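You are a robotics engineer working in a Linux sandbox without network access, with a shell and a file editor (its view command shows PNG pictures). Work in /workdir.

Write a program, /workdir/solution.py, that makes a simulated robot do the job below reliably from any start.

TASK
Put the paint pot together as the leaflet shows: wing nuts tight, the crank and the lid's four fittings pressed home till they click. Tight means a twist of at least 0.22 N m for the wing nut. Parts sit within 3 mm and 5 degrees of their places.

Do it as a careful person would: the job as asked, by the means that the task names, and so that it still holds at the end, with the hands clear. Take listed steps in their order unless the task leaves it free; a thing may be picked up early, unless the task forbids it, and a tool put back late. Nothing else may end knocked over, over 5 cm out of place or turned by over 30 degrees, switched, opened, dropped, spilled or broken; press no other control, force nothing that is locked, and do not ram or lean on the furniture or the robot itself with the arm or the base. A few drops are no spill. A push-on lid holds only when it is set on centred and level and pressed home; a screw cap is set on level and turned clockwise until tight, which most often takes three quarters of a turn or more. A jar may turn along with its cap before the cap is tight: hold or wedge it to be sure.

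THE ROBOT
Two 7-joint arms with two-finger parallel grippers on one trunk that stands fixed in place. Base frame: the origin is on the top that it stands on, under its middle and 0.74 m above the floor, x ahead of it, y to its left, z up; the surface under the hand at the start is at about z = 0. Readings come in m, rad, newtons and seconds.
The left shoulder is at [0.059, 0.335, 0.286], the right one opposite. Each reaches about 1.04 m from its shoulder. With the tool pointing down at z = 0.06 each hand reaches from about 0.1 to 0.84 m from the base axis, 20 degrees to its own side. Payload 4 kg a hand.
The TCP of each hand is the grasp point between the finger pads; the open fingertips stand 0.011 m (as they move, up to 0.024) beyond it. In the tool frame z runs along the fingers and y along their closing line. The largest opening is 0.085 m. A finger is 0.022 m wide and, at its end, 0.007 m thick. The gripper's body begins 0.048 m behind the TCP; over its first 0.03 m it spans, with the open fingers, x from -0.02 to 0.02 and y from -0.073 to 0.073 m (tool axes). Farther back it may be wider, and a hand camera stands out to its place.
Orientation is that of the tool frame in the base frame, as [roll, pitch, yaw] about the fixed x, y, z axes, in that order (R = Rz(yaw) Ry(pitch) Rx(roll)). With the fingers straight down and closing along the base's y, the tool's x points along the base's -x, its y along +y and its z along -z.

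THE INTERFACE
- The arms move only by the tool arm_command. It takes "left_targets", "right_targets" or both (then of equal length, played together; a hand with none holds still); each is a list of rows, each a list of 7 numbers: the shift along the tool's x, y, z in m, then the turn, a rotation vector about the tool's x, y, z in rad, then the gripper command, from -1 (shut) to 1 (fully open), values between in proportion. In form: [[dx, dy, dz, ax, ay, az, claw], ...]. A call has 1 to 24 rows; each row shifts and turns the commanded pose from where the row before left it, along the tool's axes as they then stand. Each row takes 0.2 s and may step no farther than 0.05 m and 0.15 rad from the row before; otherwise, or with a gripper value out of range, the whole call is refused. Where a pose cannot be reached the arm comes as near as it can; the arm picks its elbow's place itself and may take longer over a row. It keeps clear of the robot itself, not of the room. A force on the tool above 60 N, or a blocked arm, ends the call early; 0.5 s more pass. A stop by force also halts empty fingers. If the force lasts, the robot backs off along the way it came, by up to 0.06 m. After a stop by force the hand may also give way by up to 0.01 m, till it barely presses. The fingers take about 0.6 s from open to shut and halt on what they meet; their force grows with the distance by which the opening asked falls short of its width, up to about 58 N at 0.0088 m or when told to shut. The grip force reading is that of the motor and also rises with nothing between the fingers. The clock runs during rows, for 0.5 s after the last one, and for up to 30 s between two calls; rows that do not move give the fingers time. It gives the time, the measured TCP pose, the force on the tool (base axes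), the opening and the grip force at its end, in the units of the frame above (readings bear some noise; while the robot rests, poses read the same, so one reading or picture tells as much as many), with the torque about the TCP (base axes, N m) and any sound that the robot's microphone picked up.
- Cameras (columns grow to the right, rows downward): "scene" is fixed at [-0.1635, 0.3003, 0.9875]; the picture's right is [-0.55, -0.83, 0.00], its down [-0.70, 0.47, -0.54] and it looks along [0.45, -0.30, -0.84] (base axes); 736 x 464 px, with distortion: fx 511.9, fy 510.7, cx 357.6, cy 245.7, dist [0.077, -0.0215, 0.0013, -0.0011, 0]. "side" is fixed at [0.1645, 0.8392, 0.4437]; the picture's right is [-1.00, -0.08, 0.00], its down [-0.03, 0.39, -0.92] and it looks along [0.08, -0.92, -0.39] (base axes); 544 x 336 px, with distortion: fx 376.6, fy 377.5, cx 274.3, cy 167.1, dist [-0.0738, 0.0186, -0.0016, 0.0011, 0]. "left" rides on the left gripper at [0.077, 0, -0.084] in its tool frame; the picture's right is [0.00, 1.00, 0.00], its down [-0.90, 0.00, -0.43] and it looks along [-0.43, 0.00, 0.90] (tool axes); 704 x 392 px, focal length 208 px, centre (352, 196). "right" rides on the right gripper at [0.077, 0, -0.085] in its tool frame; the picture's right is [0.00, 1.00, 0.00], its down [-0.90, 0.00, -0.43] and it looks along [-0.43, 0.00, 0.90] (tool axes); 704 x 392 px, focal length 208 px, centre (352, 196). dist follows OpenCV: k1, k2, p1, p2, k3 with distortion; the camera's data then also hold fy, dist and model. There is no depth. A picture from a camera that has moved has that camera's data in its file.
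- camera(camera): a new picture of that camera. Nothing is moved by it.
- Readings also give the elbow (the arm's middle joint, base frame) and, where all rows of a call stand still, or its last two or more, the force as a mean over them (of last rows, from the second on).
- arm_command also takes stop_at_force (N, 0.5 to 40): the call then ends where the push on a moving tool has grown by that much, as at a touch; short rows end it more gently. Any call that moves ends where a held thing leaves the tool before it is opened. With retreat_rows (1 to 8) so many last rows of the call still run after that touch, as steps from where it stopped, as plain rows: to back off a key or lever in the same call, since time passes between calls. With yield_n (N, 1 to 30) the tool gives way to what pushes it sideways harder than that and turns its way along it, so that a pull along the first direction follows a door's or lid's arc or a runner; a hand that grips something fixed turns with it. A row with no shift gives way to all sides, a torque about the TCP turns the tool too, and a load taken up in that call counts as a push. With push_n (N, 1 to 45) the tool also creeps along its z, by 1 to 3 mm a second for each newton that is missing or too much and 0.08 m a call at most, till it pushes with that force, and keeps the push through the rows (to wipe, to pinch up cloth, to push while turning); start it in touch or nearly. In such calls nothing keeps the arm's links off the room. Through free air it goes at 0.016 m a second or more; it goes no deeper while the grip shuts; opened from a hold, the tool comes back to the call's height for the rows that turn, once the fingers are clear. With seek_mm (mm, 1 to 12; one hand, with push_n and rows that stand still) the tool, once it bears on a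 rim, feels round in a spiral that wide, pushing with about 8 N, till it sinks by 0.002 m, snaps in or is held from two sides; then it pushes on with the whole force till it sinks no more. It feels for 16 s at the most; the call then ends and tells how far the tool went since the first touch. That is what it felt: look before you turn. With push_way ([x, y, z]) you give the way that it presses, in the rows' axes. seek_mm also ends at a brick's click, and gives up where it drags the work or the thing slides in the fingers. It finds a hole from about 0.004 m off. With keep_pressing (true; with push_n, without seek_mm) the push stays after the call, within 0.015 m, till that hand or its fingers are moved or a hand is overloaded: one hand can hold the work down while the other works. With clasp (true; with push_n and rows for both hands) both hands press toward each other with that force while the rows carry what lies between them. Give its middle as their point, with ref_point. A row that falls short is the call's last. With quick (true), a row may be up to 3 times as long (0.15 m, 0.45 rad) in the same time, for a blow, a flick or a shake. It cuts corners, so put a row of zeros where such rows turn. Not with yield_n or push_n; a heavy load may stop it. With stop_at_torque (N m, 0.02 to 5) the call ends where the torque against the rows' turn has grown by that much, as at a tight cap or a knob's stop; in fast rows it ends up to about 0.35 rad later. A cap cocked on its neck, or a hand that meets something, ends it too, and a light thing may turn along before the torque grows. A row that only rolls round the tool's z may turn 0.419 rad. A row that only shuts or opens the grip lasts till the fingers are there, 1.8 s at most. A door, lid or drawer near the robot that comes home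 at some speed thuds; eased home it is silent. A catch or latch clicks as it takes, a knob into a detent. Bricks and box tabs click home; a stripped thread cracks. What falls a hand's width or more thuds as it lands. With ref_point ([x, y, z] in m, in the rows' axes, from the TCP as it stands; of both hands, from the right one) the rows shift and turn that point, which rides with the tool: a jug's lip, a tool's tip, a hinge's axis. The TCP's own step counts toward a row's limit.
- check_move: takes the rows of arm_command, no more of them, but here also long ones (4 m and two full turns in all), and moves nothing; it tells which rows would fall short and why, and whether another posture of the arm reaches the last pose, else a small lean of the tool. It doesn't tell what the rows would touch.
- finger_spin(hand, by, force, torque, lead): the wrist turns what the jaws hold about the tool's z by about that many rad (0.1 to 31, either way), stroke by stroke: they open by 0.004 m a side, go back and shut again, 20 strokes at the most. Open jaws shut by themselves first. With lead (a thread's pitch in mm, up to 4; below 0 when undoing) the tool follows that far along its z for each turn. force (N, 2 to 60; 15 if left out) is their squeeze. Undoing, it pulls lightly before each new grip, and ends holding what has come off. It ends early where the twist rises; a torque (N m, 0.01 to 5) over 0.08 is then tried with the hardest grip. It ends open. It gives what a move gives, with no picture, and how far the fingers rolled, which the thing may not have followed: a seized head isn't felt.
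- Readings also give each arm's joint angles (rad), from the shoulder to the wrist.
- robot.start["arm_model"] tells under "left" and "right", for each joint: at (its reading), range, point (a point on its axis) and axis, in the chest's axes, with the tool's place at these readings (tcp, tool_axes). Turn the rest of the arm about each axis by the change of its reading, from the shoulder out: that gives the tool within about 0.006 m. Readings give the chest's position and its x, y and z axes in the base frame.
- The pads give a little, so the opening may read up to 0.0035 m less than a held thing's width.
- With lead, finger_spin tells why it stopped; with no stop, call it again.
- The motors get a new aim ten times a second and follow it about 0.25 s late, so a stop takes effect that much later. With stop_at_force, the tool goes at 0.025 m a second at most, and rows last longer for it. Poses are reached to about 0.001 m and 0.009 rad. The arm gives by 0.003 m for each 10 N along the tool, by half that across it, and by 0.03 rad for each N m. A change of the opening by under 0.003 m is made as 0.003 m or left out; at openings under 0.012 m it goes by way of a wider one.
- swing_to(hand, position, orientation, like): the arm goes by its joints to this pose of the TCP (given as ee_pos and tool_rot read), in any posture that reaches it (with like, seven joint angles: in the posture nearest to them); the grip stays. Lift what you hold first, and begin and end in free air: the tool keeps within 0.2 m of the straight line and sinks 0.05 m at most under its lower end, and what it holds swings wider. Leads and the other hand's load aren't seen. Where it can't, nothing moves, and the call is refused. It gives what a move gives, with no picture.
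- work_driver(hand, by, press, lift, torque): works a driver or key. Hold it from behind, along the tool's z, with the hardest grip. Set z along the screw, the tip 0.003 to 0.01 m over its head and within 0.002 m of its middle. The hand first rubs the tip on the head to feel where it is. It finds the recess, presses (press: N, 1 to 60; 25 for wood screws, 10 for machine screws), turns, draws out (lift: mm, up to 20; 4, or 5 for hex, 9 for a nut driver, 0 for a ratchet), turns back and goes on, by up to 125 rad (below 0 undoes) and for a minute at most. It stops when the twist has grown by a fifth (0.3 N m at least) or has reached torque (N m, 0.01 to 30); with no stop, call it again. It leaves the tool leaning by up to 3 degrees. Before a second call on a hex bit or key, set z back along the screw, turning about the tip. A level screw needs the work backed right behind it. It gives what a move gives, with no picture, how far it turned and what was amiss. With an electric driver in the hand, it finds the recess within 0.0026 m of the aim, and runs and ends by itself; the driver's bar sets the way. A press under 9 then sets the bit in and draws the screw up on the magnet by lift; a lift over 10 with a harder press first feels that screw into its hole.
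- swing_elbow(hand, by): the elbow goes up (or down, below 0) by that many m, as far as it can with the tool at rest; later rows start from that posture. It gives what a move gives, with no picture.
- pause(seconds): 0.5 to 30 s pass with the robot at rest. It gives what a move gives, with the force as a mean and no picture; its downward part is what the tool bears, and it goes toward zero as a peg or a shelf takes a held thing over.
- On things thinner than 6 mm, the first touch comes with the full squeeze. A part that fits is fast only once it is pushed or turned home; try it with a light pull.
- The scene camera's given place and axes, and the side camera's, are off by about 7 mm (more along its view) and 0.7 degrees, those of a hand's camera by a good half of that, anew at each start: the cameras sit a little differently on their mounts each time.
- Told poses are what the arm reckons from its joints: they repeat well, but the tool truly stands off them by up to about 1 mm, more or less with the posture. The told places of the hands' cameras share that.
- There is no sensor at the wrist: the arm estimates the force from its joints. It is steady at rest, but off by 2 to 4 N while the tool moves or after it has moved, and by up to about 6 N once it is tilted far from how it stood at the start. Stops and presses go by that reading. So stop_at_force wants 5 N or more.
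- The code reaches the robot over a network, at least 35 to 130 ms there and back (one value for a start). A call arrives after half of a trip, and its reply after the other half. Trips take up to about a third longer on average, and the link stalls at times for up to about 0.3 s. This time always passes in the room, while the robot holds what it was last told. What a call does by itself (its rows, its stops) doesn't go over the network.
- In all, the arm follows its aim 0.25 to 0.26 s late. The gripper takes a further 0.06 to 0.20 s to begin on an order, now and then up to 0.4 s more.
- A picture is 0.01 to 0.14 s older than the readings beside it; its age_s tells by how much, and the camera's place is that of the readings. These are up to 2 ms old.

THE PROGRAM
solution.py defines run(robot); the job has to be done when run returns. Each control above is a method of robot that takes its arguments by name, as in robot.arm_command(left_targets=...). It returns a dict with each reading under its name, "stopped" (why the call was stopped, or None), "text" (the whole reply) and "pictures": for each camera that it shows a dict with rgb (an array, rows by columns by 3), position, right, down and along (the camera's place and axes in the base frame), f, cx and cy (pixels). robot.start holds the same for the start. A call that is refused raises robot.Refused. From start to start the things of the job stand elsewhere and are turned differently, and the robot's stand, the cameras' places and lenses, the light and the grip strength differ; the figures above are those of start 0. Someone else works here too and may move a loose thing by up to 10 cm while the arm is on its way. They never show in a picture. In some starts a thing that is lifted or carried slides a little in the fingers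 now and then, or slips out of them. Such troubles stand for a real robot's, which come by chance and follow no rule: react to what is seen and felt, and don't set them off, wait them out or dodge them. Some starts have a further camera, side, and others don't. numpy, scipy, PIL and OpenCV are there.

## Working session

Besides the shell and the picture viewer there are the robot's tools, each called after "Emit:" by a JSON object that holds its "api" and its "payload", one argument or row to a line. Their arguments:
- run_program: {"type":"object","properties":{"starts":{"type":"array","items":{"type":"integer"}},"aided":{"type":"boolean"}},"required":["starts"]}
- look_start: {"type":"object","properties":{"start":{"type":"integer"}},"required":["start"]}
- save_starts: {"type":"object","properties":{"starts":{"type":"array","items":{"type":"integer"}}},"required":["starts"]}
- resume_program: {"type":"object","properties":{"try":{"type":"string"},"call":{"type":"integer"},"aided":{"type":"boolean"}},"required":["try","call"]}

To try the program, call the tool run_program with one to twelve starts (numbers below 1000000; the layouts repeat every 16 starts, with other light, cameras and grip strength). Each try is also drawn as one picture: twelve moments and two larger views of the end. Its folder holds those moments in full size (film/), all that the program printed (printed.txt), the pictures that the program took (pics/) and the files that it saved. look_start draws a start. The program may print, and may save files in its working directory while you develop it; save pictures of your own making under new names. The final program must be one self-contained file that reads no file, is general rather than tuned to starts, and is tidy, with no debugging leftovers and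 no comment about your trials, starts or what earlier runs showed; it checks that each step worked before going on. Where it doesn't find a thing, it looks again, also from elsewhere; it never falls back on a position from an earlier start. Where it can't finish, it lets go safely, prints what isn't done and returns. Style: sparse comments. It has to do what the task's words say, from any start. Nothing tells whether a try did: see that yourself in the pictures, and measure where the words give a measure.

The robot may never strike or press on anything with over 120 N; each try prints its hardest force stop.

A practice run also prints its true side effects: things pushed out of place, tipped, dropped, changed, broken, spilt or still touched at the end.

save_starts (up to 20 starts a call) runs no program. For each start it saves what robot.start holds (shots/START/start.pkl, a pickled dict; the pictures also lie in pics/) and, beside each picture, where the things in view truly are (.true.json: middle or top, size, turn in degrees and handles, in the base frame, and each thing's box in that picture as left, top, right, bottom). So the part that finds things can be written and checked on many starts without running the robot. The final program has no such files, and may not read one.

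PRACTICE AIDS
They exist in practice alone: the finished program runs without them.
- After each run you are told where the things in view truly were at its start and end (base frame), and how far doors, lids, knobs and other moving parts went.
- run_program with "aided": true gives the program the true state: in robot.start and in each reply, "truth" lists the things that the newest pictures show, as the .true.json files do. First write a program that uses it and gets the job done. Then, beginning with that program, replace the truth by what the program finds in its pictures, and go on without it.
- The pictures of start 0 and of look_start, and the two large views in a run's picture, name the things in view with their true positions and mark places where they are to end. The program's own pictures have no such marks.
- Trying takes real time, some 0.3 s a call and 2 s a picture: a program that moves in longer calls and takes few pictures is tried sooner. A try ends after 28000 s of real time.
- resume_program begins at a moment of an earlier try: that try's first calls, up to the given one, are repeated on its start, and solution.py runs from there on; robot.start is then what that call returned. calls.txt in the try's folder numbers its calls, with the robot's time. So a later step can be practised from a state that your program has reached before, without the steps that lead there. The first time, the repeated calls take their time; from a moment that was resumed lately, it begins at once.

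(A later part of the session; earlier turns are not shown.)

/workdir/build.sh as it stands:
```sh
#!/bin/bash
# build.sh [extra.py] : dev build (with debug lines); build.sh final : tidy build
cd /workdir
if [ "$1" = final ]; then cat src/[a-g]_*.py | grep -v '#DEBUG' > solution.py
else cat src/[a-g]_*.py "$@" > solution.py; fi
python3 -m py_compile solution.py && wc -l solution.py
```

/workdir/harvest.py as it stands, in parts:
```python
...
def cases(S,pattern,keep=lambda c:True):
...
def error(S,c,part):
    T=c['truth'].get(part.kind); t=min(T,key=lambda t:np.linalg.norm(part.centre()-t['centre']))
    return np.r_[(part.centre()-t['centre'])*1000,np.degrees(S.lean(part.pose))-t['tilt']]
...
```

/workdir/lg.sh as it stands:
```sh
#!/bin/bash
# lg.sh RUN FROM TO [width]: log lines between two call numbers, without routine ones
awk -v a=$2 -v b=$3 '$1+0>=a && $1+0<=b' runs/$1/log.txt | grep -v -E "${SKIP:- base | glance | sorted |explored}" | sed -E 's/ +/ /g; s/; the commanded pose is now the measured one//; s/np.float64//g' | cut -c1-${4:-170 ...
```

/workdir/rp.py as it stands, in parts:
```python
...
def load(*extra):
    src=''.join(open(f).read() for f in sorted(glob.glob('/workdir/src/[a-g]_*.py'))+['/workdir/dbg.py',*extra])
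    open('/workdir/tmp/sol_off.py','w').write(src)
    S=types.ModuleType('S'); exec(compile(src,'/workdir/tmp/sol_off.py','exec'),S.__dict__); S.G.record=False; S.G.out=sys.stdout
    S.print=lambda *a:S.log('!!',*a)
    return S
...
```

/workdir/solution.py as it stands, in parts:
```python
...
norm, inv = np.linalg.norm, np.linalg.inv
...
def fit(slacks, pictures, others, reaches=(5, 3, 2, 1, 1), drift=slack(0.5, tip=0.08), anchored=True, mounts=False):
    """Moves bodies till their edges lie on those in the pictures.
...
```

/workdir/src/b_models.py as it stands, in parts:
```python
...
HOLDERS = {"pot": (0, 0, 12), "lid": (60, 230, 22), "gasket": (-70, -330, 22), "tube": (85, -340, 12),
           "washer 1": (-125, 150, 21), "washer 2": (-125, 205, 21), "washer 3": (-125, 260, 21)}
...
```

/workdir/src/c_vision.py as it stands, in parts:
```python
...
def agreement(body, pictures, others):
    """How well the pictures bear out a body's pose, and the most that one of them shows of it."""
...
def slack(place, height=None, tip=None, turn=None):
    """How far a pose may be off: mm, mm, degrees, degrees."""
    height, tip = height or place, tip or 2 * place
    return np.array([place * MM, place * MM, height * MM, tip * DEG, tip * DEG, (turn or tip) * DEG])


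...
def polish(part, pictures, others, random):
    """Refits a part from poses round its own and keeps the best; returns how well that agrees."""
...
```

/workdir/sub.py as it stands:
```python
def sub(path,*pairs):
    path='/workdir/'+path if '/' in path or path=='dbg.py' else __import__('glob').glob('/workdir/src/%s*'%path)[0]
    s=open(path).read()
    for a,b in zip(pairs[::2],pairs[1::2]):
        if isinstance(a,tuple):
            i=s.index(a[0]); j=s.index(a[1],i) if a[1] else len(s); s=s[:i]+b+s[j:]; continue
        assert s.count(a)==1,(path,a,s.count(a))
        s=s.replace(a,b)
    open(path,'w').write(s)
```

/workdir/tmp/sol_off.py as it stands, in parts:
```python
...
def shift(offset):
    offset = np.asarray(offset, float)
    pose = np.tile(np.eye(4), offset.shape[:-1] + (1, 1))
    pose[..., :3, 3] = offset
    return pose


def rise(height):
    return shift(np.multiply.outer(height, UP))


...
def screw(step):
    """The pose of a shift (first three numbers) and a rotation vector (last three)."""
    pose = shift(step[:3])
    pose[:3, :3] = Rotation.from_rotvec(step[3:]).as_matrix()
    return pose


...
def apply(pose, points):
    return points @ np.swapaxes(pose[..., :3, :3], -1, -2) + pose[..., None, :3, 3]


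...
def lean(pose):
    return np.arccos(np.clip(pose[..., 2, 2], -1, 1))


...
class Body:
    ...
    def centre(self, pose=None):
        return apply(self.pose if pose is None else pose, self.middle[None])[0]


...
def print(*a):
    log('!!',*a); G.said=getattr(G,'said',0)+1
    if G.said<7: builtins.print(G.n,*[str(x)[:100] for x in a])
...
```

```bash
cd /workdir && cat > tmp/t.py <<'EOF'
import sys; sys.path.insert(0,'/workdir')
from harvest import *
import time
S=load(); S.log=lambda *a:0
for c,cell,part,P in cases(S,'025_start*',lambda c:c['what']=='confirm'):
    known=cell.known()
    m=S.polish(part,P,known,cell.random); free=part.pose; e0=error(S,c,part)
    floors=S.FLOORS+(S.HOLDERS.get(part.name,(0,0,0))[2]*S.MM,)
    tip=min((S.lean(r)-S.lean(free) for r in part.rests),key=abs)
    axis=np.cross(S.UP,free[:3,2])
    pose=S.shift(part.centre())@S.screw(np.r_[0,0,0,axis*tip/(np.linalg.norm(axis)+1e-9)])@S.shift(-part.centre())@free
    drop=min(np.array(floors)-S.apply(pose,part.corners)[:,2].min(),key=abs)
    part.pose=S.rise(drop)@pose
    S.fit({part:S.slack(2,0.1,0.1,5)},P,known,(3,2,1,1),drift=S.slack(0.7,tip=0.1),anchored=False)
    m2=S.agreement(part,P,known)[0]
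    print(c['run'][-7:],c['n'],c['name'],'free %.2f'%m,e0.round(1),'tip %.1f drop %.1f'%(np.degrees(tip),drop*1000),'laid %.2f'%m2,error(S,c,part).round(1))
EOF
python3 tmp/t.py
```

```text
_start0 64 liner free 0.79 [0.2 0.4 0.2 0.7] tip -0.7 drop -0.7 laid 0.79 [-0.1  0.3 -0.5  0.1]
_start0 103 stirrer free 0.66 [ 0.6  0.7 -0.8  0.2] tip -0.2 drop 0.8 laid 0.62 [ 0.4  0.6 -0.   0. ]
_start0 143 gasket free 0.76 [ 1.  -1.  -0.2  0.7] tip -0.7 drop 0.2 laid 0.75 [ 1.3 -0.4  0.   0.1]
_start0 183 lid free 0.83 [-0.3  0.1  0.5  0.5] tip -0.5 drop -0.5 laid 0.84 [-0.3  0.3  0.   0.1]
_start0 228 washer 1 free 0.86 [ 0.6 -0.2  1.9  6.8] tip -6.8 drop -1.9 laid 0.81 [-0.1 -0.   0.   0. ]
_start0 287 washer 1 free 0.86 [ 0.6 -0.3  1.9  4.4] tip -4.4 drop -1.9 laid 0.87 [ 0.5 -0.1  0.   0. ]
_start0 333 washer 2 free 0.86 [ 0.5 -0.2  2.  10.5] tip -10.5 drop -2.0 laid 0.82 [-0.1  0.   0.   0. ]
_start2 70 liner free 0.70 [0.7 0.6 0.1 0. ] tip -0.0 drop -0.6 laid 0.69 [ 0.7  0.5 -0.5  0. ]
_start2 110 stirrer free 0.73 [-0.1  1.1 -2.   0.3] tip -0.3 drop 2.0 laid 0.71 [ 0.3  1.1 -0.   0. ]
_start2 149 gasket free 0.75 [ 0.8  0.9 -0.2  0.8] tip -0.8 drop 0.2 laid 0.75 [0.9 1.  0.  0.1]
_start2 194 lid free 0.86 [0.8 0.4 0.6 0.1] tip -0.1 drop -0.6 laid 0.87 [0.6 0.5 0.  0. ]
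_start2 240 washer 1 free 0.96 [ 0.4 -0.5  2.   4.3] tip -4.3 drop -2.0 laid 0.95 [ 0.2 -0.3  0.   0. ]
_start2 277 washer 1 free 0.82 [-0.2 -0.2  0.4  1.1] tip -1.1 drop -0.4 laid 0.82 [-0.2 -0.1  0.   0. ]
_start2 340 washer 2 free 0.82 [-0.1 -0.2  0.8  2.1] tip -2.1 drop -0.8 laid 0.82 [-0.1 -0.   0.   0. ]
_start3 64 liner free 0.74 [ 0.5 -0.7  0.7  0.6] tip -0.6 drop -1.2 laid 0.73 [ 0.3 -0.3 -0.4  0.1]
_start3 102 stirrer free 0.68 [ 0.4 -0.4 -0.9  0.7] tip -0.7 drop 0.9 laid 0.68 [ 0.1 -0.5 -0.   0. ]
```

```bash
cd /workdir && python3 - <<'EOF'
from sub import sub
sub('c_vis', '''        fit({part: slack(2, 0.1, 0.1, 5)}, pictures, others, (2, 1, 1), drift=slack(0.7, tip=0.1), anchored=False)
        if agreement(part, pictures, others)[0] < match - 0.05:
            part.pose = free
''','''        fit({part: slack(2, 0.1, 0.1, 5)}, pictures, others, (3, 2, 1, 1), drift=slack(0.7, tip=0.1), anchored=False)
        if agreement(part, pictures, others)[0] < 0.88 * match:
            part.pose = free
            fit({part: slack(1, tip=0.05 / part.reach)}, pictures, others, (1, 1))
''')
EOF
cat tmp/opt.py; ./build.sh dbg.py tmp/opt.py
```

```text
G.stop=None
2027 solution.py
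```

Emit:
{"api": "run_program", "payload": {
  "starts": [0,1,2,3,4,5],
  "aided": true
}}

```text
start 0: the program ran to its end; ended at 1381 s after 732 calls; force stops 0; side effects: none; picture: runs/026_start0/film.png
truly, at the start (base frame, m): pot liner middle [0.455, -0.345, 0.061], turned -90.0 degrees; paint stirrer middle [0.161, -0.068, 0.077], turned -130.0 degrees; lid gasket middle [0.3, -0.475, 0.025], turned -90.0 degrees; pot lid middle [0.43, 0.085, 0.04], turned -90.0 degrees; nylon washer middle [0.245, 0.005, 0.023], turned -90.0 degrees; nylon washer middle [0.245, 0.06, 0.023], turned -90.0 degrees; nylon washer middle [0.245, 0.115, 0.023], turned -90.0 degrees; wing nut middle [0.292, -0.316, 0.02], turned -177.0 degrees; wing nut middle [0.161, -0.249, 0.008], turned -161.0 degrees; wing nut middle [0.168, 0.13, 0.008], turned -146.0 degrees; pressure gauge middle [0.183, 0.186, 0.02], turned -109.0 degrees; relief valve middle [0.227, 0.278, 0.02], turned 128.0 degrees; air coupler middle [0.365, 0.355, 0.009], turned 57.0 degrees; pickup tube middle [0.455, -0.485, 0.072], turned -90.0 degrees; stirrer crank middle [0.485, 0.308, 0.021], turned 110.0 degrees; paint pot middle [0.37, -0.145, 0.078], turned -90.0 degrees
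truly, at the end (base frame, m): pot liner middle [0.371, -0.145, 0.069], turned -72.0 degrees; paint stirrer middle [0.37, -0.145, 0.101], turned -138.0 degrees; lid gasket middle [0.371, -0.145, 0.115], turned 58.0 degrees; pot lid middle [0.371, -0.145, 0.136], turned -90.0 degrees; nylon washer middle [0.415, -0.083, 0.126], turned -87.0 degrees; nylon washer middle [0.414, -0.208, 0.126], turned 13.0 degrees; nylon washer middle [0.295, -0.145, 0.126], turned -45.0 degrees; wing nut middle [0.414, -0.207, 0.14], turned -47.0 degrees; wing nut middle [0.414, -0.083, 0.14], turned -29.0 degrees; wing nut middle [0.294, -0.145, 0.14], turned 34.0 degrees; pressure gauge middle [0.183, 0.186, 0.02], turned -109.0 degrees; relief valve middle [0.225, 0.276, 0.02], turned -156.0 degrees; air coupler middle [0.365, 0.355, 0.009], turned 57.0 degrees; pickup tube middle [0.455, -0.485, 0.072], turned -90.0 degrees; stirrer crank middle [0.486, 0.308, 0.021], turned 110.0 degrees; paint pot middle [0.37, -0.145, 0.078], turned -90.0 degrees
408 the fingers didn't get round nut 1
602 nut 3: no free way for the left arm
700 the fingers didn't get round nut 1
715 the fingers didn't get round nut 1
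730 the fingers didn't get round nut 1
730 Gave up: the fingers didn't get round nut 1. Not done: tightening the wing nuts, tube, coupler, valv
steps done 10 t 1380.9 cpu 137

start 1: the program ran to its end; ended at 1565 s after 842 calls; force stops 0; side effects: none; picture: runs/026_start1/film.png
truly, at the start (base frame, m): pot liner middle [0.472, -0.363, 0.061], turned 71.0 degrees; paint stirrer middle [0.495, -0.576, 0.089], turned 143.0 degrees; lid gasket middle [0.3, -0.475, 0.025], turned -90.0 degrees; pot lid middle [0.43, 0.085, 0.04], turned -90.0 degrees; nylon washer middle [0.245, 0.005, 0.023], turned -90.0 degrees; nylon washer middle [0.245, 0.06, 0.023], turned -90.0 degrees; nylon washer middle [0.245, 0.115, 0.023], turned -90.0 degrees; wing nut middle [0.232, -0.181, 0.02], turned -147.0 degrees; wing nut middle [0.231, 0.299, 0.02], turned -67.0 degrees; wing nut middle [0.183, 0.187, 0.008], turned -56.0 degrees; pressure gauge middle [0.423, 0.301, 0.032], turned -148.0 degrees; relief valve middle [0.425, 0.202, 0.02], turned -45.0 degrees; air coupler middle [0.327, 0.29, 0.021], turned 150.0 degrees; pickup tube middle [0.455, -0.485, 0.072], turned -90.0 degrees; stirrer crank middle [0.294, 0.239, 0.021], turned 103.0 degrees; paint pot middle [0.37, -0.145, 0.078], turned -90.0 degrees
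truly, at the end (base frame, m): pot liner middle [0.369, -0.145, 0.069], turned 89.0 degrees; paint stirrer middle [0.369, -0.145, 0.101], turned 175.0 degrees; lid gasket middle [0.368, -0.145, 0.115], turned -91.0 degrees; pot lid middle [0.368, -0.145, 0.136], turned -93.0 degrees; nylon washer middle [0.292, -0.142, 0.126], turned -63.0 degrees; nylon washer middle [0.409, -0.208, 0.126], turned -27.0 degrees; nylon washer middle [0.414, -0.085, 0.126], turned -51.0 degrees; wing nut middle [0.409, -0.209, 0.138], turned -51.0 degrees; wing nut middle [0.414, -0.085, 0.139], turned 56.0 degrees; wing nut middle [0.292, -0.142, 0.139], turned 26.0 degrees; pressure gauge middle [0.423, 0.301, 0.032], turned -148.0 degrees; relief valve middle [0.423, 0.2, 0.02], turned -121.0 degrees; air coupler middle [0.324, 0.284, 0.021], turned -122.0 degrees; pickup tube middle [0.455, -0.485, 0.072], turned -90.0 degrees; stirrer crank middle [0.294, 0.24, 0.021], turned 103.0 degrees; paint pot middle [0.368, -0.145, 0.078], turned -92.0 degrees
112 stirrer: the stirrer slipped out of the fingers
373 no free way for the right arm
810 the fingers didn't get round nut 1
825 the fingers didn't get round nut 1
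840 the fingers didn't get round nut 1
840 Gave up: the fingers didn't get round nut 1. Not done: tightening the wing nuts, tube, coupler, valv
steps done 10 t 1564.6 cpu 126

start 2: the program ran to its end; ended at 2069 s after 1055 calls; force stops 0; side effects: none; picture: runs/026_start2/film.png
truly, at the start (base frame, m): pot liner middle [0.4, -0.223, 0.061], turned -173.0 degrees; paint stirrer middle [0.232, -0.175, 0.089], turned -78.0 degrees; lid gasket middle [0.3, -0.375, 0.025], turned -90.0 degrees; pot lid middle [0.43, 0.185, 0.04], turned -90.0 degrees; nylon washer middle [0.245, 0.105, 0.023], turned -90.0 degrees; nylon washer middle [0.245, 0.16, 0.023], turned -90.0 degrees; nylon washer middle [0.245, 0.215, 0.023], turned -90.0 degrees; wing nut middle [0.17, -0.073, 0.008], turned 102.0 degrees; wing nut middle [0.236, -0.06, 0.02], turned -168.0 degrees; wing nut middle [0.266, 0.258, 0.02], turned -92.0 degrees; pressure gauge middle [0.245, 0.416, 0.032], turned 112.0 degrees; relief valve middle [0.492, 0.408, 0.02], turned 12.0 degrees; air coupler middle [0.281, 0.083, 0.021], turned 135.0 degrees; pickup tube middle [0.455, -0.385, 0.072], turned -90.0 degrees; stirrer crank middle [0.208, 0.262, 0.019], turned 35.0 degrees; paint pot middle [0.37, -0.045, 0.078], turned -90.0 degrees
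truly, at the end (base frame, m): pot liner middle [0.371, -0.045, 0.069], turned -166.0 degrees; paint stirrer middle [0.371, -0.045, 0.101], turned -105.0 degrees; pot lid middle [0.37, -0.046, 0.136], turned -89.0 degrees; nylon washer middle [0.294, -0.046, 0.126], turned -98.0 degrees; nylon washer middle [0.413, 0.018, 0.126], turned -109.0 degrees; nylon washer middle [0.415, -0.107, 0.126], turned -140.0 degrees; wing nut middle [0.414, -0.107, 0.138], turned 173.0 degrees; wing nut middle [0.413, 0.017, 0.138], turned 49.0 degrees; pressure gauge middle [0.245, 0.416, 0.032], turned 112.0 degrees; relief valve middle [0.492, 0.41, 0.02], turned 88.0 degrees; air coupler middle [0.348, -0.086, 0.143], turned -64.0 degrees; pickup tube middle [0.368, -0.002, 0.104], turned 4.0 degrees; stirrer crank middle [0.208, 0.262, 0.019], turned 34.0 degrees; paint pot middle [0.37, -0.045, 0.078], turned -90.0 degrees
154 gasket: the gasket slipped out of the fingers
739 the fingers didn't get round nut 2
754 the fingers didn't get round nut 2
946 valve: no free way for the right arm
958 valve: no free way for the right arm
970 valve: no free way for the right arm
steps done 13 t 2068.6 cpu 238

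start 3: the program ran to its end; ended at 368 s after 172 calls; force stops 0; side effects: pot gasket is still touched; picture: runs/026_start3/film.png
truly, at the start (base frame, m): pot liner middle [0.351, -0.322, 0.061], turned -5.0 degrees; paint stirrer middle [0.161, -0.118, 0.089], turned 73.0 degrees; lid gasket middle [0.25, -0.475, 0.025], turned -90.0 degrees; pot lid middle [0.38, 0.085, 0.04], turned -90.0 degrees; nylon washer middle [0.195, 0.005, 0.023], turned -90.0 degrees; nylon washer middle [0.195, 0.06, 0.023], turned -90.0 degrees; nylon washer middle [0.195, 0.115, 0.023], turned -90.0 degrees; wing nut middle [0.133, -0.227, 0.007], turned -121.0 degrees; wing nut middle [0.295, 0.316, 0.02], turned -19.0 degrees; wing nut middle [0.11, -0.039, 0.008], turned -29.0 degrees; pressure gauge middle [0.195, 0.246, 0.032], turned -66.0 degrees; relief valve middle [0.266, 0.024, 0.02], turned -114.0 degrees; air coupler middle [0.41, 0.298, 0.021], turned -168.0 degrees; pickup tube middle [0.405, -0.485, 0.072], turned -90.0 degrees; stirrer crank middle [0.449, 0.21, 0.021], turned -149.0 degrees; paint pot middle [0.32, -0.145, 0.078], turned -90.0 degrees
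truly, at the end (base frame, m): pot liner middle [0.32, -0.144, 0.069], turned -16.0 degrees; paint stirrer middle [0.319, -0.144, 0.101], turned 68.0 degrees; lid gasket middle [0.319, -0.145, 0.206], turned 49.0 degrees; pot lid middle [0.38, 0.085, 0.04], turned -90.0 degrees; nylon washer middle [0.195, 0.005, 0.023], turned -90.0 degrees; nylon washer middle [0.195, 0.06, 0.023], turned -90.0 degrees; nylon washer middle [0.195, 0.115, 0.023], turned -90.0 degrees; wing nut middle [0.133, -0.227, 0.007], turned -121.0 degrees; wing nut middle [0.293, 0.317, 0.02], turned -19.0 degrees; wing nut middle [0.11, -0.039, 0.008], turned -29.0 degrees; pressure gauge middle [0.195, 0.246, 0.032], turned -66.0 degrees; relief valve middle [0.264, 0.025, 0.02], turned 171.0 degrees; air coupler middle [0.406, 0.304, 0.021], turned 126.0 degrees; pickup tube middle [0.405, -0.485, 0.072], turned -90.0 degrees; stirrer crank middle [0.449, 0.21, 0.021], turned -149.0 degrees; paint pot middle [0.32, -0.145, 0.078], turned -90.0 degrees
157 no free way for the left arm
157 gasket: no view of the place
164 no free way for the left arm
164 gasket: no view of the place
171 no free way for the left arm
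171 gasket: no view of the place
over
    put_aside(cell, arm)
    ~~~~~~~~~^^^^^^^^^^^
  File "solution.py", line 1582, in put_aside
    for stop in [origin] * (part.reach > 0.055) + list(resting_places(cell, part)):
                ~~~~~~~~~^~~~~~~~~~~~~~~~~~~~~~
TypeError: can't multiply sequence by non-int of type 'numpy.bool'

steps done 2 t 367.9 cpu 81

start 4: the program ran to its end; ended at 916 s after 512 calls; force stops 0; side effects: none; picture: runs/026_start4/film.png
truly, at the start (base frame, m): pot liner middle [0.455, -0.345, 0.061], turned -90.0 degrees; paint stirrer middle [0.161, -0.027, 0.077], turned -67.0 degrees; lid gasket middle [0.3, -0.475, 0.025], turned -90.0 degrees; pot lid middle [0.43, 0.085, 0.04], turned -90.0 degrees; nylon washer middle [0.245, 0.005, 0.023], turned -90.0 degrees; nylon washer middle [0.245, 0.06, 0.023], turned -90.0 degrees; nylon washer middle [0.245, 0.115, 0.023], turned -90.0 degrees; wing nut middle [0.399, 0.284, 0.02], turned -8.0 degrees; wing nut middle [0.191, 0.056, 0.01], turned -176.0 degrees; wing nut middle [0.243, -0.199, 0.02], turned -31.0 degrees; pressure gauge middle [0.232, 0.229, 0.032], turned 146.0 degrees; relief valve middle [0.503, 0.288, 0.02], turned -115.0 degrees; air coupler middle [0.202, 0.177, 0.021], turned -166.0 degrees; pickup tube middle [0.455, -0.485, 0.072], turned -90.0 degrees; stirrer crank middle [0.292, 0.316, 0.021], turned -118.0 degrees; paint pot middle [0.37, -0.145, 0.078], turned -90.0 degrees
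truly, at the end (base frame, m): pot liner middle [0.37, -0.145, 0.069], turned -81.0 degrees; paint stirrer middle [0.37, -0.145, 0.101], turned 177.0 degrees; lid gasket middle [0.37, -0.145, 0.115], turned -60.0 degrees; pot lid middle [0.369, -0.144, 0.136], turned -91.0 degrees; nylon washer middle [0.412, -0.207, 0.126], turned -172.0 degrees; nylon washer middle [0.414, -0.083, 0.126], turned -135.0 degrees; nylon washer middle [0.293, -0.144, 0.126], turned -8.0 degrees; wing nut middle [0.294, -0.144, 0.14], turned -46.0 degrees; wing nut middle [0.19, 0.056, 0.01], turned -178.0 degrees; wing nut middle [0.243, -0.199, 0.02], turned -31.0 degrees; pressure gauge middle [0.232, 0.229, 0.032], turned 146.0 degrees; relief valve middle [0.503, 0.288, 0.02], turned -115.0 degrees; air coupler middle [0.202, 0.177, 0.021], turned -166.0 degrees; pickup tube middle [0.455, -0.485, 0.072], turned -90.0 degrees; stirrer crank middle [0.292, 0.316, 0.021], turned -118.0 degrees; paint pot middle [0.37, -0.145, 0.078], turned -91.0 degrees
352 no free way for the left arm
457 nut 2: no grasp reaches the nut 2
463 nut 2: no grasp reaches the nut 2
469 nut 2: no grasp reaches the nut 2
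475 nut 2: no grasp reaches the nut 2
481 nut 2: no grasp reaches the nut 2
steps done 8 t 916.0 cpu 135

start 5: the program ran to its end; ended at 2147 s after 1147 calls; force stops 0; side effects: pot crank is still touched; picture: runs/026_start5/film.png
truly, at the start (base frame, m): pot liner middle [0.405, -0.345, 0.061], turned -90.0 degrees; paint stirrer middle [0.226, -0.348, 0.089], turned -151.0 degrees; lid gasket middle [0.25, -0.475, 0.025], turned -90.0 degrees; pot lid middle [0.38, 0.085, 0.04], turned -90.0 degrees; nylon washer middle [0.195, 0.005, 0.023], turned -90.0 degrees; nylon washer middle [0.195, 0.06, 0.023], turned -90.0 degrees; nylon washer middle [0.195, 0.115, 0.023], turned -90.0 degrees; wing nut middle [0.2, 0.155, 0.02], turned -178.0 degrees; wing nut middle [0.226, 0.316, 0.02], turned -74.0 degrees; wing nut middle [0.183, -0.137, 0.02], turned 171.0 degrees; pressure gauge middle [0.168, 0.24, 0.032], turned 75.0 degrees; relief valve middle [0.339, 0.324, 0.02], turned -159.0 degrees; air coupler middle [0.268, 0.267, 0.021], turned 79.0 degrees; pickup tube middle [0.405, -0.485, 0.072], turned -90.0 degrees; stirrer crank middle [0.409, 0.318, 0.021], turned -46.0 degrees; leaflet middle [0.602, -0.145, 0.145], turned -90.0 degrees
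truly, at the end (base frame, m): pot liner middle [0.319, -0.145, 0.069], turned -35.0 degrees; paint stirrer middle [0.319, -0.146, 0.101], turned -137.0 degrees; lid gasket middle [0.318, -0.146, 0.115], turned -35.0 degrees; pot lid middle [0.319, -0.146, 0.136], turned -91.0 degrees; nylon washer middle [0.364, -0.085, 0.126], turned -109.0 degrees; nylon washer middle [0.361, -0.209, 0.126], turned -97.0 degrees; nylon washer middle [0.243, -0.144, 0.126], turned -94.0 degrees; wing nut middle [0.364, -0.084, 0.138], turned 17.0 degrees; wing nut middle [0.362, -0.209, 0.138], turned -179.0 degrees; wing nut middle [0.243, -0.144, 0.138], turned -28.0 degrees; pressure gauge middle [0.365, -0.147, 0.142], turned 161.0 degrees; relief valve middle [0.283, -0.121, 0.141], turned 19.0 degrees; air coupler middle [0.295, -0.185, 0.143], turned 141.0 degrees; pickup tube middle [0.318, -0.102, 0.104], turned -81.0 degrees; stirrer crank middle [0.306, -0.164, 0.199], turned -124.0 degrees; paint pot middle [0.319, -0.146, 0.078], turned -91.0 degrees
450 nut 2: no free way for the right arm
468 nut 2: no free way for the right arm
508 the fingers didn't get round nut 2
647 the fingers didn't get round nut 3
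662 the fingers didn't get round nut 3
iver
    put_aside(cell, arm)
    ~~~~~~~~~^^^^^^^^^^^
  File "solution.py", line 1582, in put_aside
    for stop in [origin] * (part.reach > 0.055) + list(resting_places(cell, part)):
                ~~~~~~~~~^~~~~~~~~~~~~~~~~~~~~~
TypeError: can't multiply sequence by non-int of type 'numpy.bool'

steps done 15 t 2146.6 cpu 221
```

```bash
cd /workdir && ./lg.sh 026_start5 400 1147 210 | grep -v -E "lowered|stroke|hover|CHECK" | cut -c1-230
```

```text
 433 808 128 confirm nut 2 [0.199 0.155 0.02 ] 0.82 [[0.84, 0.8], [0.79, 0.78]] err [ 0.8 -0.2 -0.2] tilt 90/90
 433 808 128 holds nut 2 aside 289.7 high -113.0 lean 89.9
 433 808 128 pick nut 2 right cost 4.8 tilts [15. 75.] open 51 touch True
 443 830 129 gripped nut 2 gap 36.0 of 35.2
 445 831 129 REFUSED it found no way there; nothing moved
 447 833 129 REFUSED it found no way there; nothing moved
 449 836 129 REFUSED it found no way there; nothing moved
 450 838 129 !! nut 2: no free way for the right arm
 459 854 130 held nut 2 [ 0.363 -0.082 0.183] 0.7 [[0.75, 0.72], [0.67, 0.77]] slid [-0.2 -0.5 0.7 6.5 -0.5 1.4] err [-0.5 2. 2.4] tilt 7/2
 461 858 131 REFUSED it found no way there; nothing moved
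 465 868 131 REFUSED it found no way there; nothing moved
 467 870 131 REFUSED it found no way there; nothing moved
 468 873 131 !! nut 2: no free way for the right arm
 470 874 131 REFUSED it found no way there; nothing moved
 472 876 132 REFUSED it found no way there; nothing moved
 481 891 132 held nut 2 [ 0.364 -0.084 0.184] 0.69 [[0.79, 0.8], [0.62, 0.74]] slid [-0.4 -0.3 -0.7 -0. -0. -0. ] err [ 0.7 -1.1 0.3] tilt 1/5
 485 894 133 held nut 2 [ 0.363 -0.085 0.158] 0.71 [[0.77, 0.78], [0.67, 0.73]] slid [-0.4 -0.5 0. -0. -0.1 -0. ] err [-0.5 -1.5 -0.5] tilt 0/6
 493 902 133 sits nut 2 [ 0.363 -0.083 0.145] 0.66 err [ 0.3 -0.7 -0.5] tilt 1/0
 493 902 133 holds nut 2 aside 0.7 high 1.1 lean 0.3
 500 918 134 turn nut 2 -90 max 0.61 median 0.42
 500 918 134 wings nut 2 [ 0.363 -0.083 0.145] 0.63 err [-0.2 -1. -1.3] tilt 0/0
 504 925 134 turn nut 2 -90 max 0.82 median 0.53
 504 925 134 wings nut 2 [ 0.362 -0.082 0.145] 0.82 err [-1.2 -0.2 -1.3] tilt 0/0
 508 931 134 turn nut 2 -90 max 0.59 median 0.42
 508 931 134 wings nut 2 [ 0.363 -0.083 0.144] 0.46 err [-0.4 -1.1 -1.6] tilt 0/0
 508 931 134 !! the fingers didn't get round nut 2
 512 938 134 turn nut 2 -90 max 0.73 median 0.51
 512 938 135 wings nut 2 [ 0.362 -0.083 0.145] 0.75 err [-1.1 -0.5 -1.3] tilt 0/0
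 516 944 135 turn nut 2 10 max 0.56 median 0.42
 516 944 135 wings nut 2 [ 0.363 -0.083 0.144] 0.51 err [-0.5 -1.2 -1.5] tilt 0/0
 576 1051 138 confirm nut 3 [0.225 0.318 0.02 ] 0.76 [[0.78, 0.8], [0.74, 0.78]] err [ 0.1 0.3 -0.2] tilt 90/90
 576 1051 138 holds nut 3 aside 544.3 high -110.9 lean 90.2
 576 1051 140 detour [ 5.8 6.7 6.9 5.7 4.5 4.5 4.8 7.2 50. 4.9 4.3 5.6]
 576 1051 141 detour [50. 50. 5.3 5.7 5.6 5.6 50. 50. 50. 50. 5.1 50. ]
 576 1051 143 detour [ 5. 4.9 5.4 50. 50. 4.5 4.6 6.3 5.6 5.4 4.3 4.3]
 576 1051 144 detour [ 5.6 5.4 5.8 50. 50. 50. 6. 5.7 6.2 6.1 5.2 6.1]
 576 1051 145 pick nut 3 left cost 9.8 tilts [33. 4.] open 53 touch False
 583 1071 145 gripped nut 3 gap 36.4 of 37.2
 599 1098 148 confirm nut 3 [ 0.439 -0.026 0.019] 0.78 [[0.89, 0.8], [0.7, 0.81]] err [-0.1 0.6 -0.3] tilt 116/116
 599 1098 148 holds nut 3 aside 197.7 high -108.8 lean 115.8
 599 1098 148 pick nut 3 right cost 5.4 tilts [41. 75.] open 53 touch True
 609 1116 148 gripped nut 3 gap 36.8 of 37.2
 619 1134 150 held nut 3 [ 0.362 -0.206 0.184] 0.73 [[0.72, 0.72], [0.74, 0.71]] slid [-0.2 -1.1 1.3 3.4 -0.5 -0. ] err [-0.4 1.6 0.8] tilt 4/1
 623 1138 150 held nut 3 [ 0.361 -0.207 0.159] 0.69 [[0.69, 0.75], [0.7, 0.72]] slid [ 0.4 -0.1 -0.1 0. -0. 0. ] err [-1.3 1.8 1.8] tilt 0/4
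 631 1145 150 sits nut 3 [ 0.361 -0.207 0.147] 0.65 err [-1.6 0.8 0.9] tilt 1/0
 631 1145 150 holds nut 3 aside 0.6 high 1.4 lean 0.9
 637 1158 151 turn nut 3 -90 max 0.65 median 0.48
 637 1158 151 wings nut 3 [ 0.362 -0.208 0.145] 0.67 err [-1.1 -0.3 -1.1] tilt 0/0
 642 1166 151 turn nut 3 86 max 0.62 median 0.40
 642 1166 151 wings nut 3 [ 0.361 -0.209 0.144] 0.66 err [-1.7 -1.4 -1.5] tilt 0/0
 647 1173 152 turn nut 3 -90 max 0.66 median 0.49
 647 1173 152 wings nut 3 [ 0.362 -0.208 0.145] 0.63 err [-1. -0.3 -1.5] tilt 0/0
 647 1173 152 !! the fingers didn't get round nut 3
 652 1182 152 turn nut 3 -90 max 0.64 median 0.43
 652 1182 152 wings nut 3 [ 0.361 -0.209 0.145] 0.67 err [-1.9 -1.5 -1.3] tilt 0/0
 657 1189 153 turn nut 3 -90 max 0.67 median 0.50
 657 1189 153 wings nut 3 [ 0.362 -0.208 0.145] 0.68 err [-1.2 -0.2 -1.3] tilt 0/0
 662 1197 153 turn nut 3 -90 max 0.66 median 0.43
 662 1197 153 wings nut 3 [ 0.361 -0.21 0.144] 0.71 err [-1.7 -1.5 -1.5] tilt 0/0
 662 1197 153 !! the fingers didn't get round nut 3
 667 1205 154 turn nut 3 2 max 0.66 median 0.48
 667 1205 154 wings nut 3 [ 0.362 -0.208 0.145] 0.64 err [-1.2 -0.4 -1.2] tilt 0/0
 724 1305 155 turn nut 1 -90 max 0.70 median 0.42
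 724 1305 155 wings nut 1 [ 0.243 -0.145 0.138] 0.68 err [-0.1 -1.3 -2.1] tilt 0/0
 729 1320 155 turn nut 1 -90 max 0.93 median 0.38
 729 1320 155 wings nut 1 [ 0.242 -0.144 0.138] 0.93 err [-0.6 -0.1 -2.2] tilt 0/0
 734 1328 155 turn nut 1 2 max 0.67 median 0.43
 734 1328 155 wings nut 1 [ 0.243 -0.145 0.138] 0.67 err [ 0.3 -1.3 -2.2] tilt 0/0
 745 1365 156 turn nut 2 14 max 0.48 median 0.37
 745 1365 156 wings nut 2 [ 0.364 -0.085 0.138] 0.49 err [-0.5 -1. -1.9] tilt 0/0
 756 1406 156 turn nut 3 6 max 0.58 median 0.43
 756 1406 156 wings nut 3 [ 0.361 -0.209 0.138] 0.57 err [-1.1 -0.1 -1.8] tilt 0/0
 767 1445 156 turn nut 1 -2 max 0.59 median 0.35
 767 1445 156 wings nut 1 [ 0.243 -0.145 0.138] 0.62 err [-0.1 -1. -1.4] tilt 0/0
 771 1461 156 >> finger_spin [] the twist at the wrist rose to the torque asked for
 778 1471 157 turn nut 2 -6 max 0.50 median 0.30
 778 1471 157 wings nut 2 [ 0.363 -0.085 0.137] 0.56 err [-0.8 -0.8 -1.3] tilt 0/0
 782 1486 157 >> finger_spin [] the twist at the wrist rose to the torque asked for
 789 1494 157 turn nut 3 2 max 0.55 median 0.38
 789 1494 157 wings nut 3 [ 0.361 -0.209 0.138] 0.55 err [-1.3 -0.3 -0.9] tilt 0/0
 793 1509 157 >> finger_spin [] the twist at the wrist rose to the torque asked for
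 842 1673 181 confirm tube [ 0.404 -0.486 0.072] 0.81 [[0.84, 0.79], [0.81, 0.65]] err [-1. -0.7 0. ] tilt 0/0
 842 1673 181 holds tube aside 392.9 high -30.6 lean 0.2
 842 1673 181 pick tube right cost 0.9 tilts [0. 0.] open 34 touch False
 849 1683 181 gripped tube gap 18.1 of 18.0
 858 1695 184 held tube [ 0.316 -0.102 0.221] 0.65 [[0.76, 0.7], [0.53, 0.72]] slid [-0.6 0.1 -1.1 -0.9 -0.4 0.3] err [-0.9 -1.1 -0.3] tilt 1/0
 862 1700 184 held tube [ 0.317 -0.104 0.197] 0.62 [[0.76, 0.64], [0.5, 0.71]] slid [-0.6 -1.1 0.2 0.1 0.1 0. ] err [-1.1 -2. 0. ] tilt 0/0
 865 1701 185 held tube [ 0.317 -0.102 0.195] 0.61 [[0.73, 0.64], [0.51, 0.72]] slid [-0.3 0.7 -0.5 0.1 0. -0. ] err [-1.7 -1.7 -0.9] tilt 0/0
 873 1712 185 sits tube [ 0.317 -0.104 0.101] 0.44 err [-1.3 -2.1 -3.8] tilt 0/0
 882 1726 187 confirm tube [ 0.317 -0.102 0.103] 0.64 [[0.73, 0.77], [0.57, 0.51]] err [-1.3 -0.4 -2.1] tilt 1/0
 882 1726 187 holds tube aside 0.4 high 1.6 lean 0.7
 888 1735 187 press touch tube above 1.9 [ 1.9 0.3 -2.6]
 892 1738 187 >> arm_command ['heard: snap'] 
 892 1738 187 pressed tube True 0.01 above 0.5 [-3. -4.1 13.7]
 905 1767 190 ends -0.79
 905 1767 191 confirm coupler [0.26 0.267 0.021] 0.73 [[0.71, 0.86], [0.79, 0.81]] err [-0.7 -1.6 -0. ] tilt 90/90
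 905 1767 191 holds coupler aside 455.0 high -97.6 lean 89.8
 905 1767 191 pick coupler left cost 4.6 tilts [60. 30.] open 34 touch False
 913 1778 191 gripped coupler gap 18.1 of 18.0
 927 1805 194 held coupler [ 0.293 -0.186 0.185] 0.68 [[0.65, 0.66], [0.7, 0.6]] slid [ 0.4 -0.2 2.6 0.5 -3. -7.4] err [ 0.3 -0.3 1. ] tilt 3/1
 931 1809 195 held coupler [ 0.296 -0.186 0.158] 0.63 [[0.55, 0.64], [0.69, 0.61]] slid [ 1.2 0. -1.1 0. 0. -0. ] err [1.5 0. 0.7] tilt 0/3
 934 1810 195 held coupler [ 0.294 -0.186 0.159] 0.62 [[0.45, 0.64], [0.73, 0.6]] slid [ 0. 0.2 -0.2 0. 0. 0. ] err [2. 0.5 0.6] tilt 0/3
 941 1816 196 held coupler [ 0.294 -0.186 0.159] 0.61 [[0.48, 0.64], [0.7, 0.61]] slid [ 0.2 -0.2 0.3 0. -0. -0. ] err [ 1.7 -0.3 0.1] tilt 0/3
 945 1826 196 >> arm_command [] stopped in row 10 (left hand): it sank and bears again, or is held from two sides
 945 1826 196 seek t: 1825.6
 952 1832 196 sits coupler [ 0.294 -0.186 0.142] 0.58 err [-0.9 0.3 -2.2] tilt 1/0
 952 1832 196 holds coupler aside 1.0 high -0.3 lean 0.8
 959 1846 197 press touch coupler above 2.0 [ 2.8 0.6 -2.8]
 965 1851 197 >> arm_command ['heard: snap'] 
 965 1851 197 pressed coupler True 0.01 above 0.7 [-2.3 -1.9 25.2]
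 975 1864 198 confirm valve [0.337 0.326 0.02 ] 0.7 [[0.74, 0.81], [0.68, 0.77]] err [-0.7 -0.4 -0.1] tilt 86/86
 975 1864 198 holds valve aside 449.7 high -101.1 lean 86.0
 975 1864 199 pick valve left cost 3.0 tilts [41. 45.] open 33 touch False
 983 1879 199 gripped valve gap 16.8 of 17.0
 993 1896 200 held valve [ 0.28 -0.12 0.181] 0.69 [[0.77, 0.5], [0.29, 0.41]] slid [ 2.2 -2.8 -0.2 -4.8 -2.1 -0.3] err [-1.4 1.1 -1.5] tilt 5/1
 997 1899 200 held valve [ 0.283 -0.121 0.155] 0.67 [[0.7, 0.5], [0.32, 0.41]] slid [-0.3 0.3 -0.7 -0. -0. 0. ] err [-1. 1. -2.8] tilt 0/4
1004 1905 201 held valve [ 0.283 -0.122 0.157] 0.77 [[0.75, 0.49], [0.4, 0.4]] slid [-0.2 -0.4 0.3 -0. 0. -0. ] err [-1.3 1.1 -2.3] tilt 0/4
1008 1914 201 >> arm_command [] stopped in row 10 (left hand): it sank and bears again, or is held from two sides
1008 1914 201 seek t: 1913.5
1015 1919 201 sits valve [ 0.282 -0.121 0.14 ] 0.75 err [-1. 0.3 -2.1] tilt 1/0
1015 1919 201 holds valve aside 0.5 high 0.2 lean 0.3
1022 1931 201 press touch valve above 1.7 [0.2 0.9 2.6]
1026 1934 201 >> arm_command ['heard: snap'] 
1026 1934 201 pressed valve True 0.01 above 0.7 [-3.3 1.9 14.9]
1035 1947 206 confirm gauge [0.168 0.24 0.032] 0.65 [[0.67, 0.76], [0.66, 0.76]] err [ 0.2 0.2 -0. ] tilt 0/0
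1035 1947 206 holds gauge aside 432.7 high -111.4 lean 0.4
1035 1947 207 pick gauge right cost 1.0 tilts [15. 15.] open 56 touch False
1043 1969 208 gripped gauge gap 39.2 of 40.0
1052 1986 209 held gauge [ 0.364 -0.146 0.18 ] 0.6 [[0.17, 0.32], [0.68, 0.69]] slid [ 0.7 0.5 -1.6 -0.1 0. 0. ] err [-1.1 0.3 -1.8] tilt 0/1
1056 1990 210 held gauge [ 0.364 -0.148 0.157] 0.6 [[0.11, 0.29], [0.69, 0.69]] slid [-0.2 -0.2 -0.6 -0.2 0. 0. ] err [-1.2 0.5 -1.5] tilt 0/1
1064 1998 211 sits gauge [ 0.364 -0.147 0.14 ] 0.5 err [-1. -0.1 -3. ] tilt 1/0
1064 1998 211 holds gauge aside 0.1 high 0.4 lean 1.8
1070 2009 211 press touch gauge above 2.7 [1.6 2.9 0.9]
1076 2014 211 >> arm_command ['heard: snap'] 
1076 2014 211 pressed gauge True 0.01 above 1.5 [-1.7 -2.4 22.8]
1085 2025 213 confirm crank [0.409 0.318 0.022] 0.78 [[0.69, 0.79], [0.75, 0.8]] err [-0.2 0.4 1.2] tilt 90/90
1085 2025 213 holds crank aside 483.5 high -141.6 lean 90.2
1085 2025 214 pick crank right cost 3.6 tilts [45. 45.] open 32 touch False
1094 2043 214 gripped crank gap 16.0 of 16.0
1104 2062 217 held crank [ 0.308 -0.161 0.228] 0.69 [[0.6, 0.73], [0.81, 0.44]] slid [ 2. -1.8 0.1 -4.9 -3.2 -5.7] err [-1.2 -0.4 1. ] tilt 6/0
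1108 2067 218 held crank [ 0.308 -0.161 0.203] 0.69 [[0.59, 0.73], [0.83, 0.44]] slid [-0. 0.3 0.5 -0. 0. 0.1] err [-1. -0. 2.] tilt 0/6
1115 2073 218 held crank [ 0.308 -0.16 0.202] 0.61 [[0.59, 0.73], [0.62, 0.48]] slid [-0.6 -0.9 0.3 -0.1 0. 0.1] err [-1.1 -0.1 2. ] tilt 0/4
1119 2088 218 >> arm_command [] stopped in row 10 (right hand): it sank and bears again, or is held from two sides
1119 2088 218 seek t: 2088.1
1126 2093 220 held crank [ 0.311 -0.163 0.203] 0.65 [[0.55, 0.66], [0.78, 0.43]] slid [ 0.2 3.9 0.4 -2.1 0.8 -5.5] err [-1.2 -0.2 2. ] tilt 2/4
1129 2095 220 held crank [ 0.308 -0.161 0.203] 0.67 [[0.58, 0.68], [0.78, 0.43]] slid [ 0.1 -0.4 0.3 0. 0. -0.1] err [-1.8 -0.2 1.6] tilt 0/5
1133 2117 220 seek t: 2116.8
1140 2122 221 held crank [ 0.308 -0.161 0.202] 0.6 [[0.53, 0.69], [0.7, 0.43]] slid [-0.1 0.7 -0.2 0.1 -0.1 -0.1] err [-1.5 -0.2 1.4] tilt 0/3
1144 2143 221 seek t: 2143.1
1147 2147 221 Traceback (most recent call last):
```

```bash
cd /workdir && cat see.py; python3 see.py 026_start5:500:wings 026_start5:504:wings 026_start5:724:wings 026_start5:729:wings; SKIP=xxx ./lg.sh 026_start5 480 1147 | grep " base " | awk 'NR%4==0' | cut -c1-120
```

```text
"""see.py RUN:N[:WHAT] ... : draws recorded fits (tmp/v.png)"""
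import sys; sys.path.insert(0,'/workdir')
from harvest import *
def tile(S,cell,part,pic,size=300,half=None,plain=False):
    c=pic.project(part.centre()[None]); h=half or max(22,1.5*part.reach*pic.lens[0,0]/c[1][0,2]); c=c[0][0]; z=size/2/h
    M=np.array([[z,0,size/2-z*c[0]],[0,z,size/2-z*c[1]]]); im=cv2.warpAffine(pic.rgb,M,(size,size),flags=cv2.INTER_CUBIC)
    if not plain:
        for p in pic.project(S.apply(part.pose,S.outline(part,pic,cell.known())[0]))[0]: cv2.circle(im,tuple(np.round(M@[*p,1]).astype(int).tolist()),1,(0,255,0),-1)
    return im
def sheet(tiles,cols=4):
    tiles=tiles+[0*tiles[0]]*(-len(tiles)%cols)
    cv2.imwrite('/workdir/tmp/v.png',np.vstack([np.hstack(tiles[i:i+cols]) for i in range(0,len(tiles),cols)])[...,::-1])
def one(S,run,n,what=None):
    return list(cases(S,run,lambda c:c['n']==n and what in(None,c['what'])))[-1]
if __name__=='__main__':
    T=[]; S=load()
    for a in sys.argv[1:]:
        run,n,*what=a.split(':'); c,cell,part,pics=one(S,run,int(n),*what)
        T+=[tile(S,cell,part,p) for p in pics]
    sheet(T)
 500 918 134 base lid [ 0.319 -0.145 0.134] 0.73 0.79 err [-0.2 -0.3 -1.6] tilt 0/0
 516 944 135 base lid [ 0.319 -0.145 0.134] 0.74 0.78 err [-0.3 -0.5 -1.9] tilt 0/0
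 637 1158 151 base lid [ 0.319 -0.146 0.134] 0.82 0.7 err [-0.2 0.2 -2.2] tilt 0/0
 657 1189 153 base lid [ 0.319 -0.146 0.133] 0.81 0.7 err [-0.4 0.3 -2.5] tilt 0/0
 729 1320 155 base lid [ 0.318 -0.145 0.134] 0.85 0.65 err [-0.5 0.7 -2.1] tilt 0/0
 767 1445 156 base lid [ 0.319 -0.147 0.134] 0.83 0.8 err [-0.1 -0.6 -2. ] tilt 0/0
 862 1700 184 base lid [ 0.318 -0.147 0.134] 0.75 0.85 err [-1.5 -0.9 -2.2] tilt 0/0
 931 1809 195 base lid [ 0.318 -0.147 0.135] 0.62 0.76 err [-1. -1. -1.1] tilt 0/0
 993 1896 200 base lid [ 0.318 -0.146 0.134] 0.7 0.63 err [-1.1 -0.3 -1.8] tilt 0/0
1052 1986 209 base lid [ 0.318 -0.146 0.134] 0.74 0.64 err [-1. -0.4 -1.8] tilt 0/0
1108 2067 218 base lid [ 0.317 -0.146 0.135] 0.57 0.44 err [-1.8 -0.1 -1.4] tilt 0/0
1140 2122 221 base lid [ 0.317 -0.146 0.134] 0.55 0.44 err [-1.6 -0.1 -1.6] tilt 0/0
```

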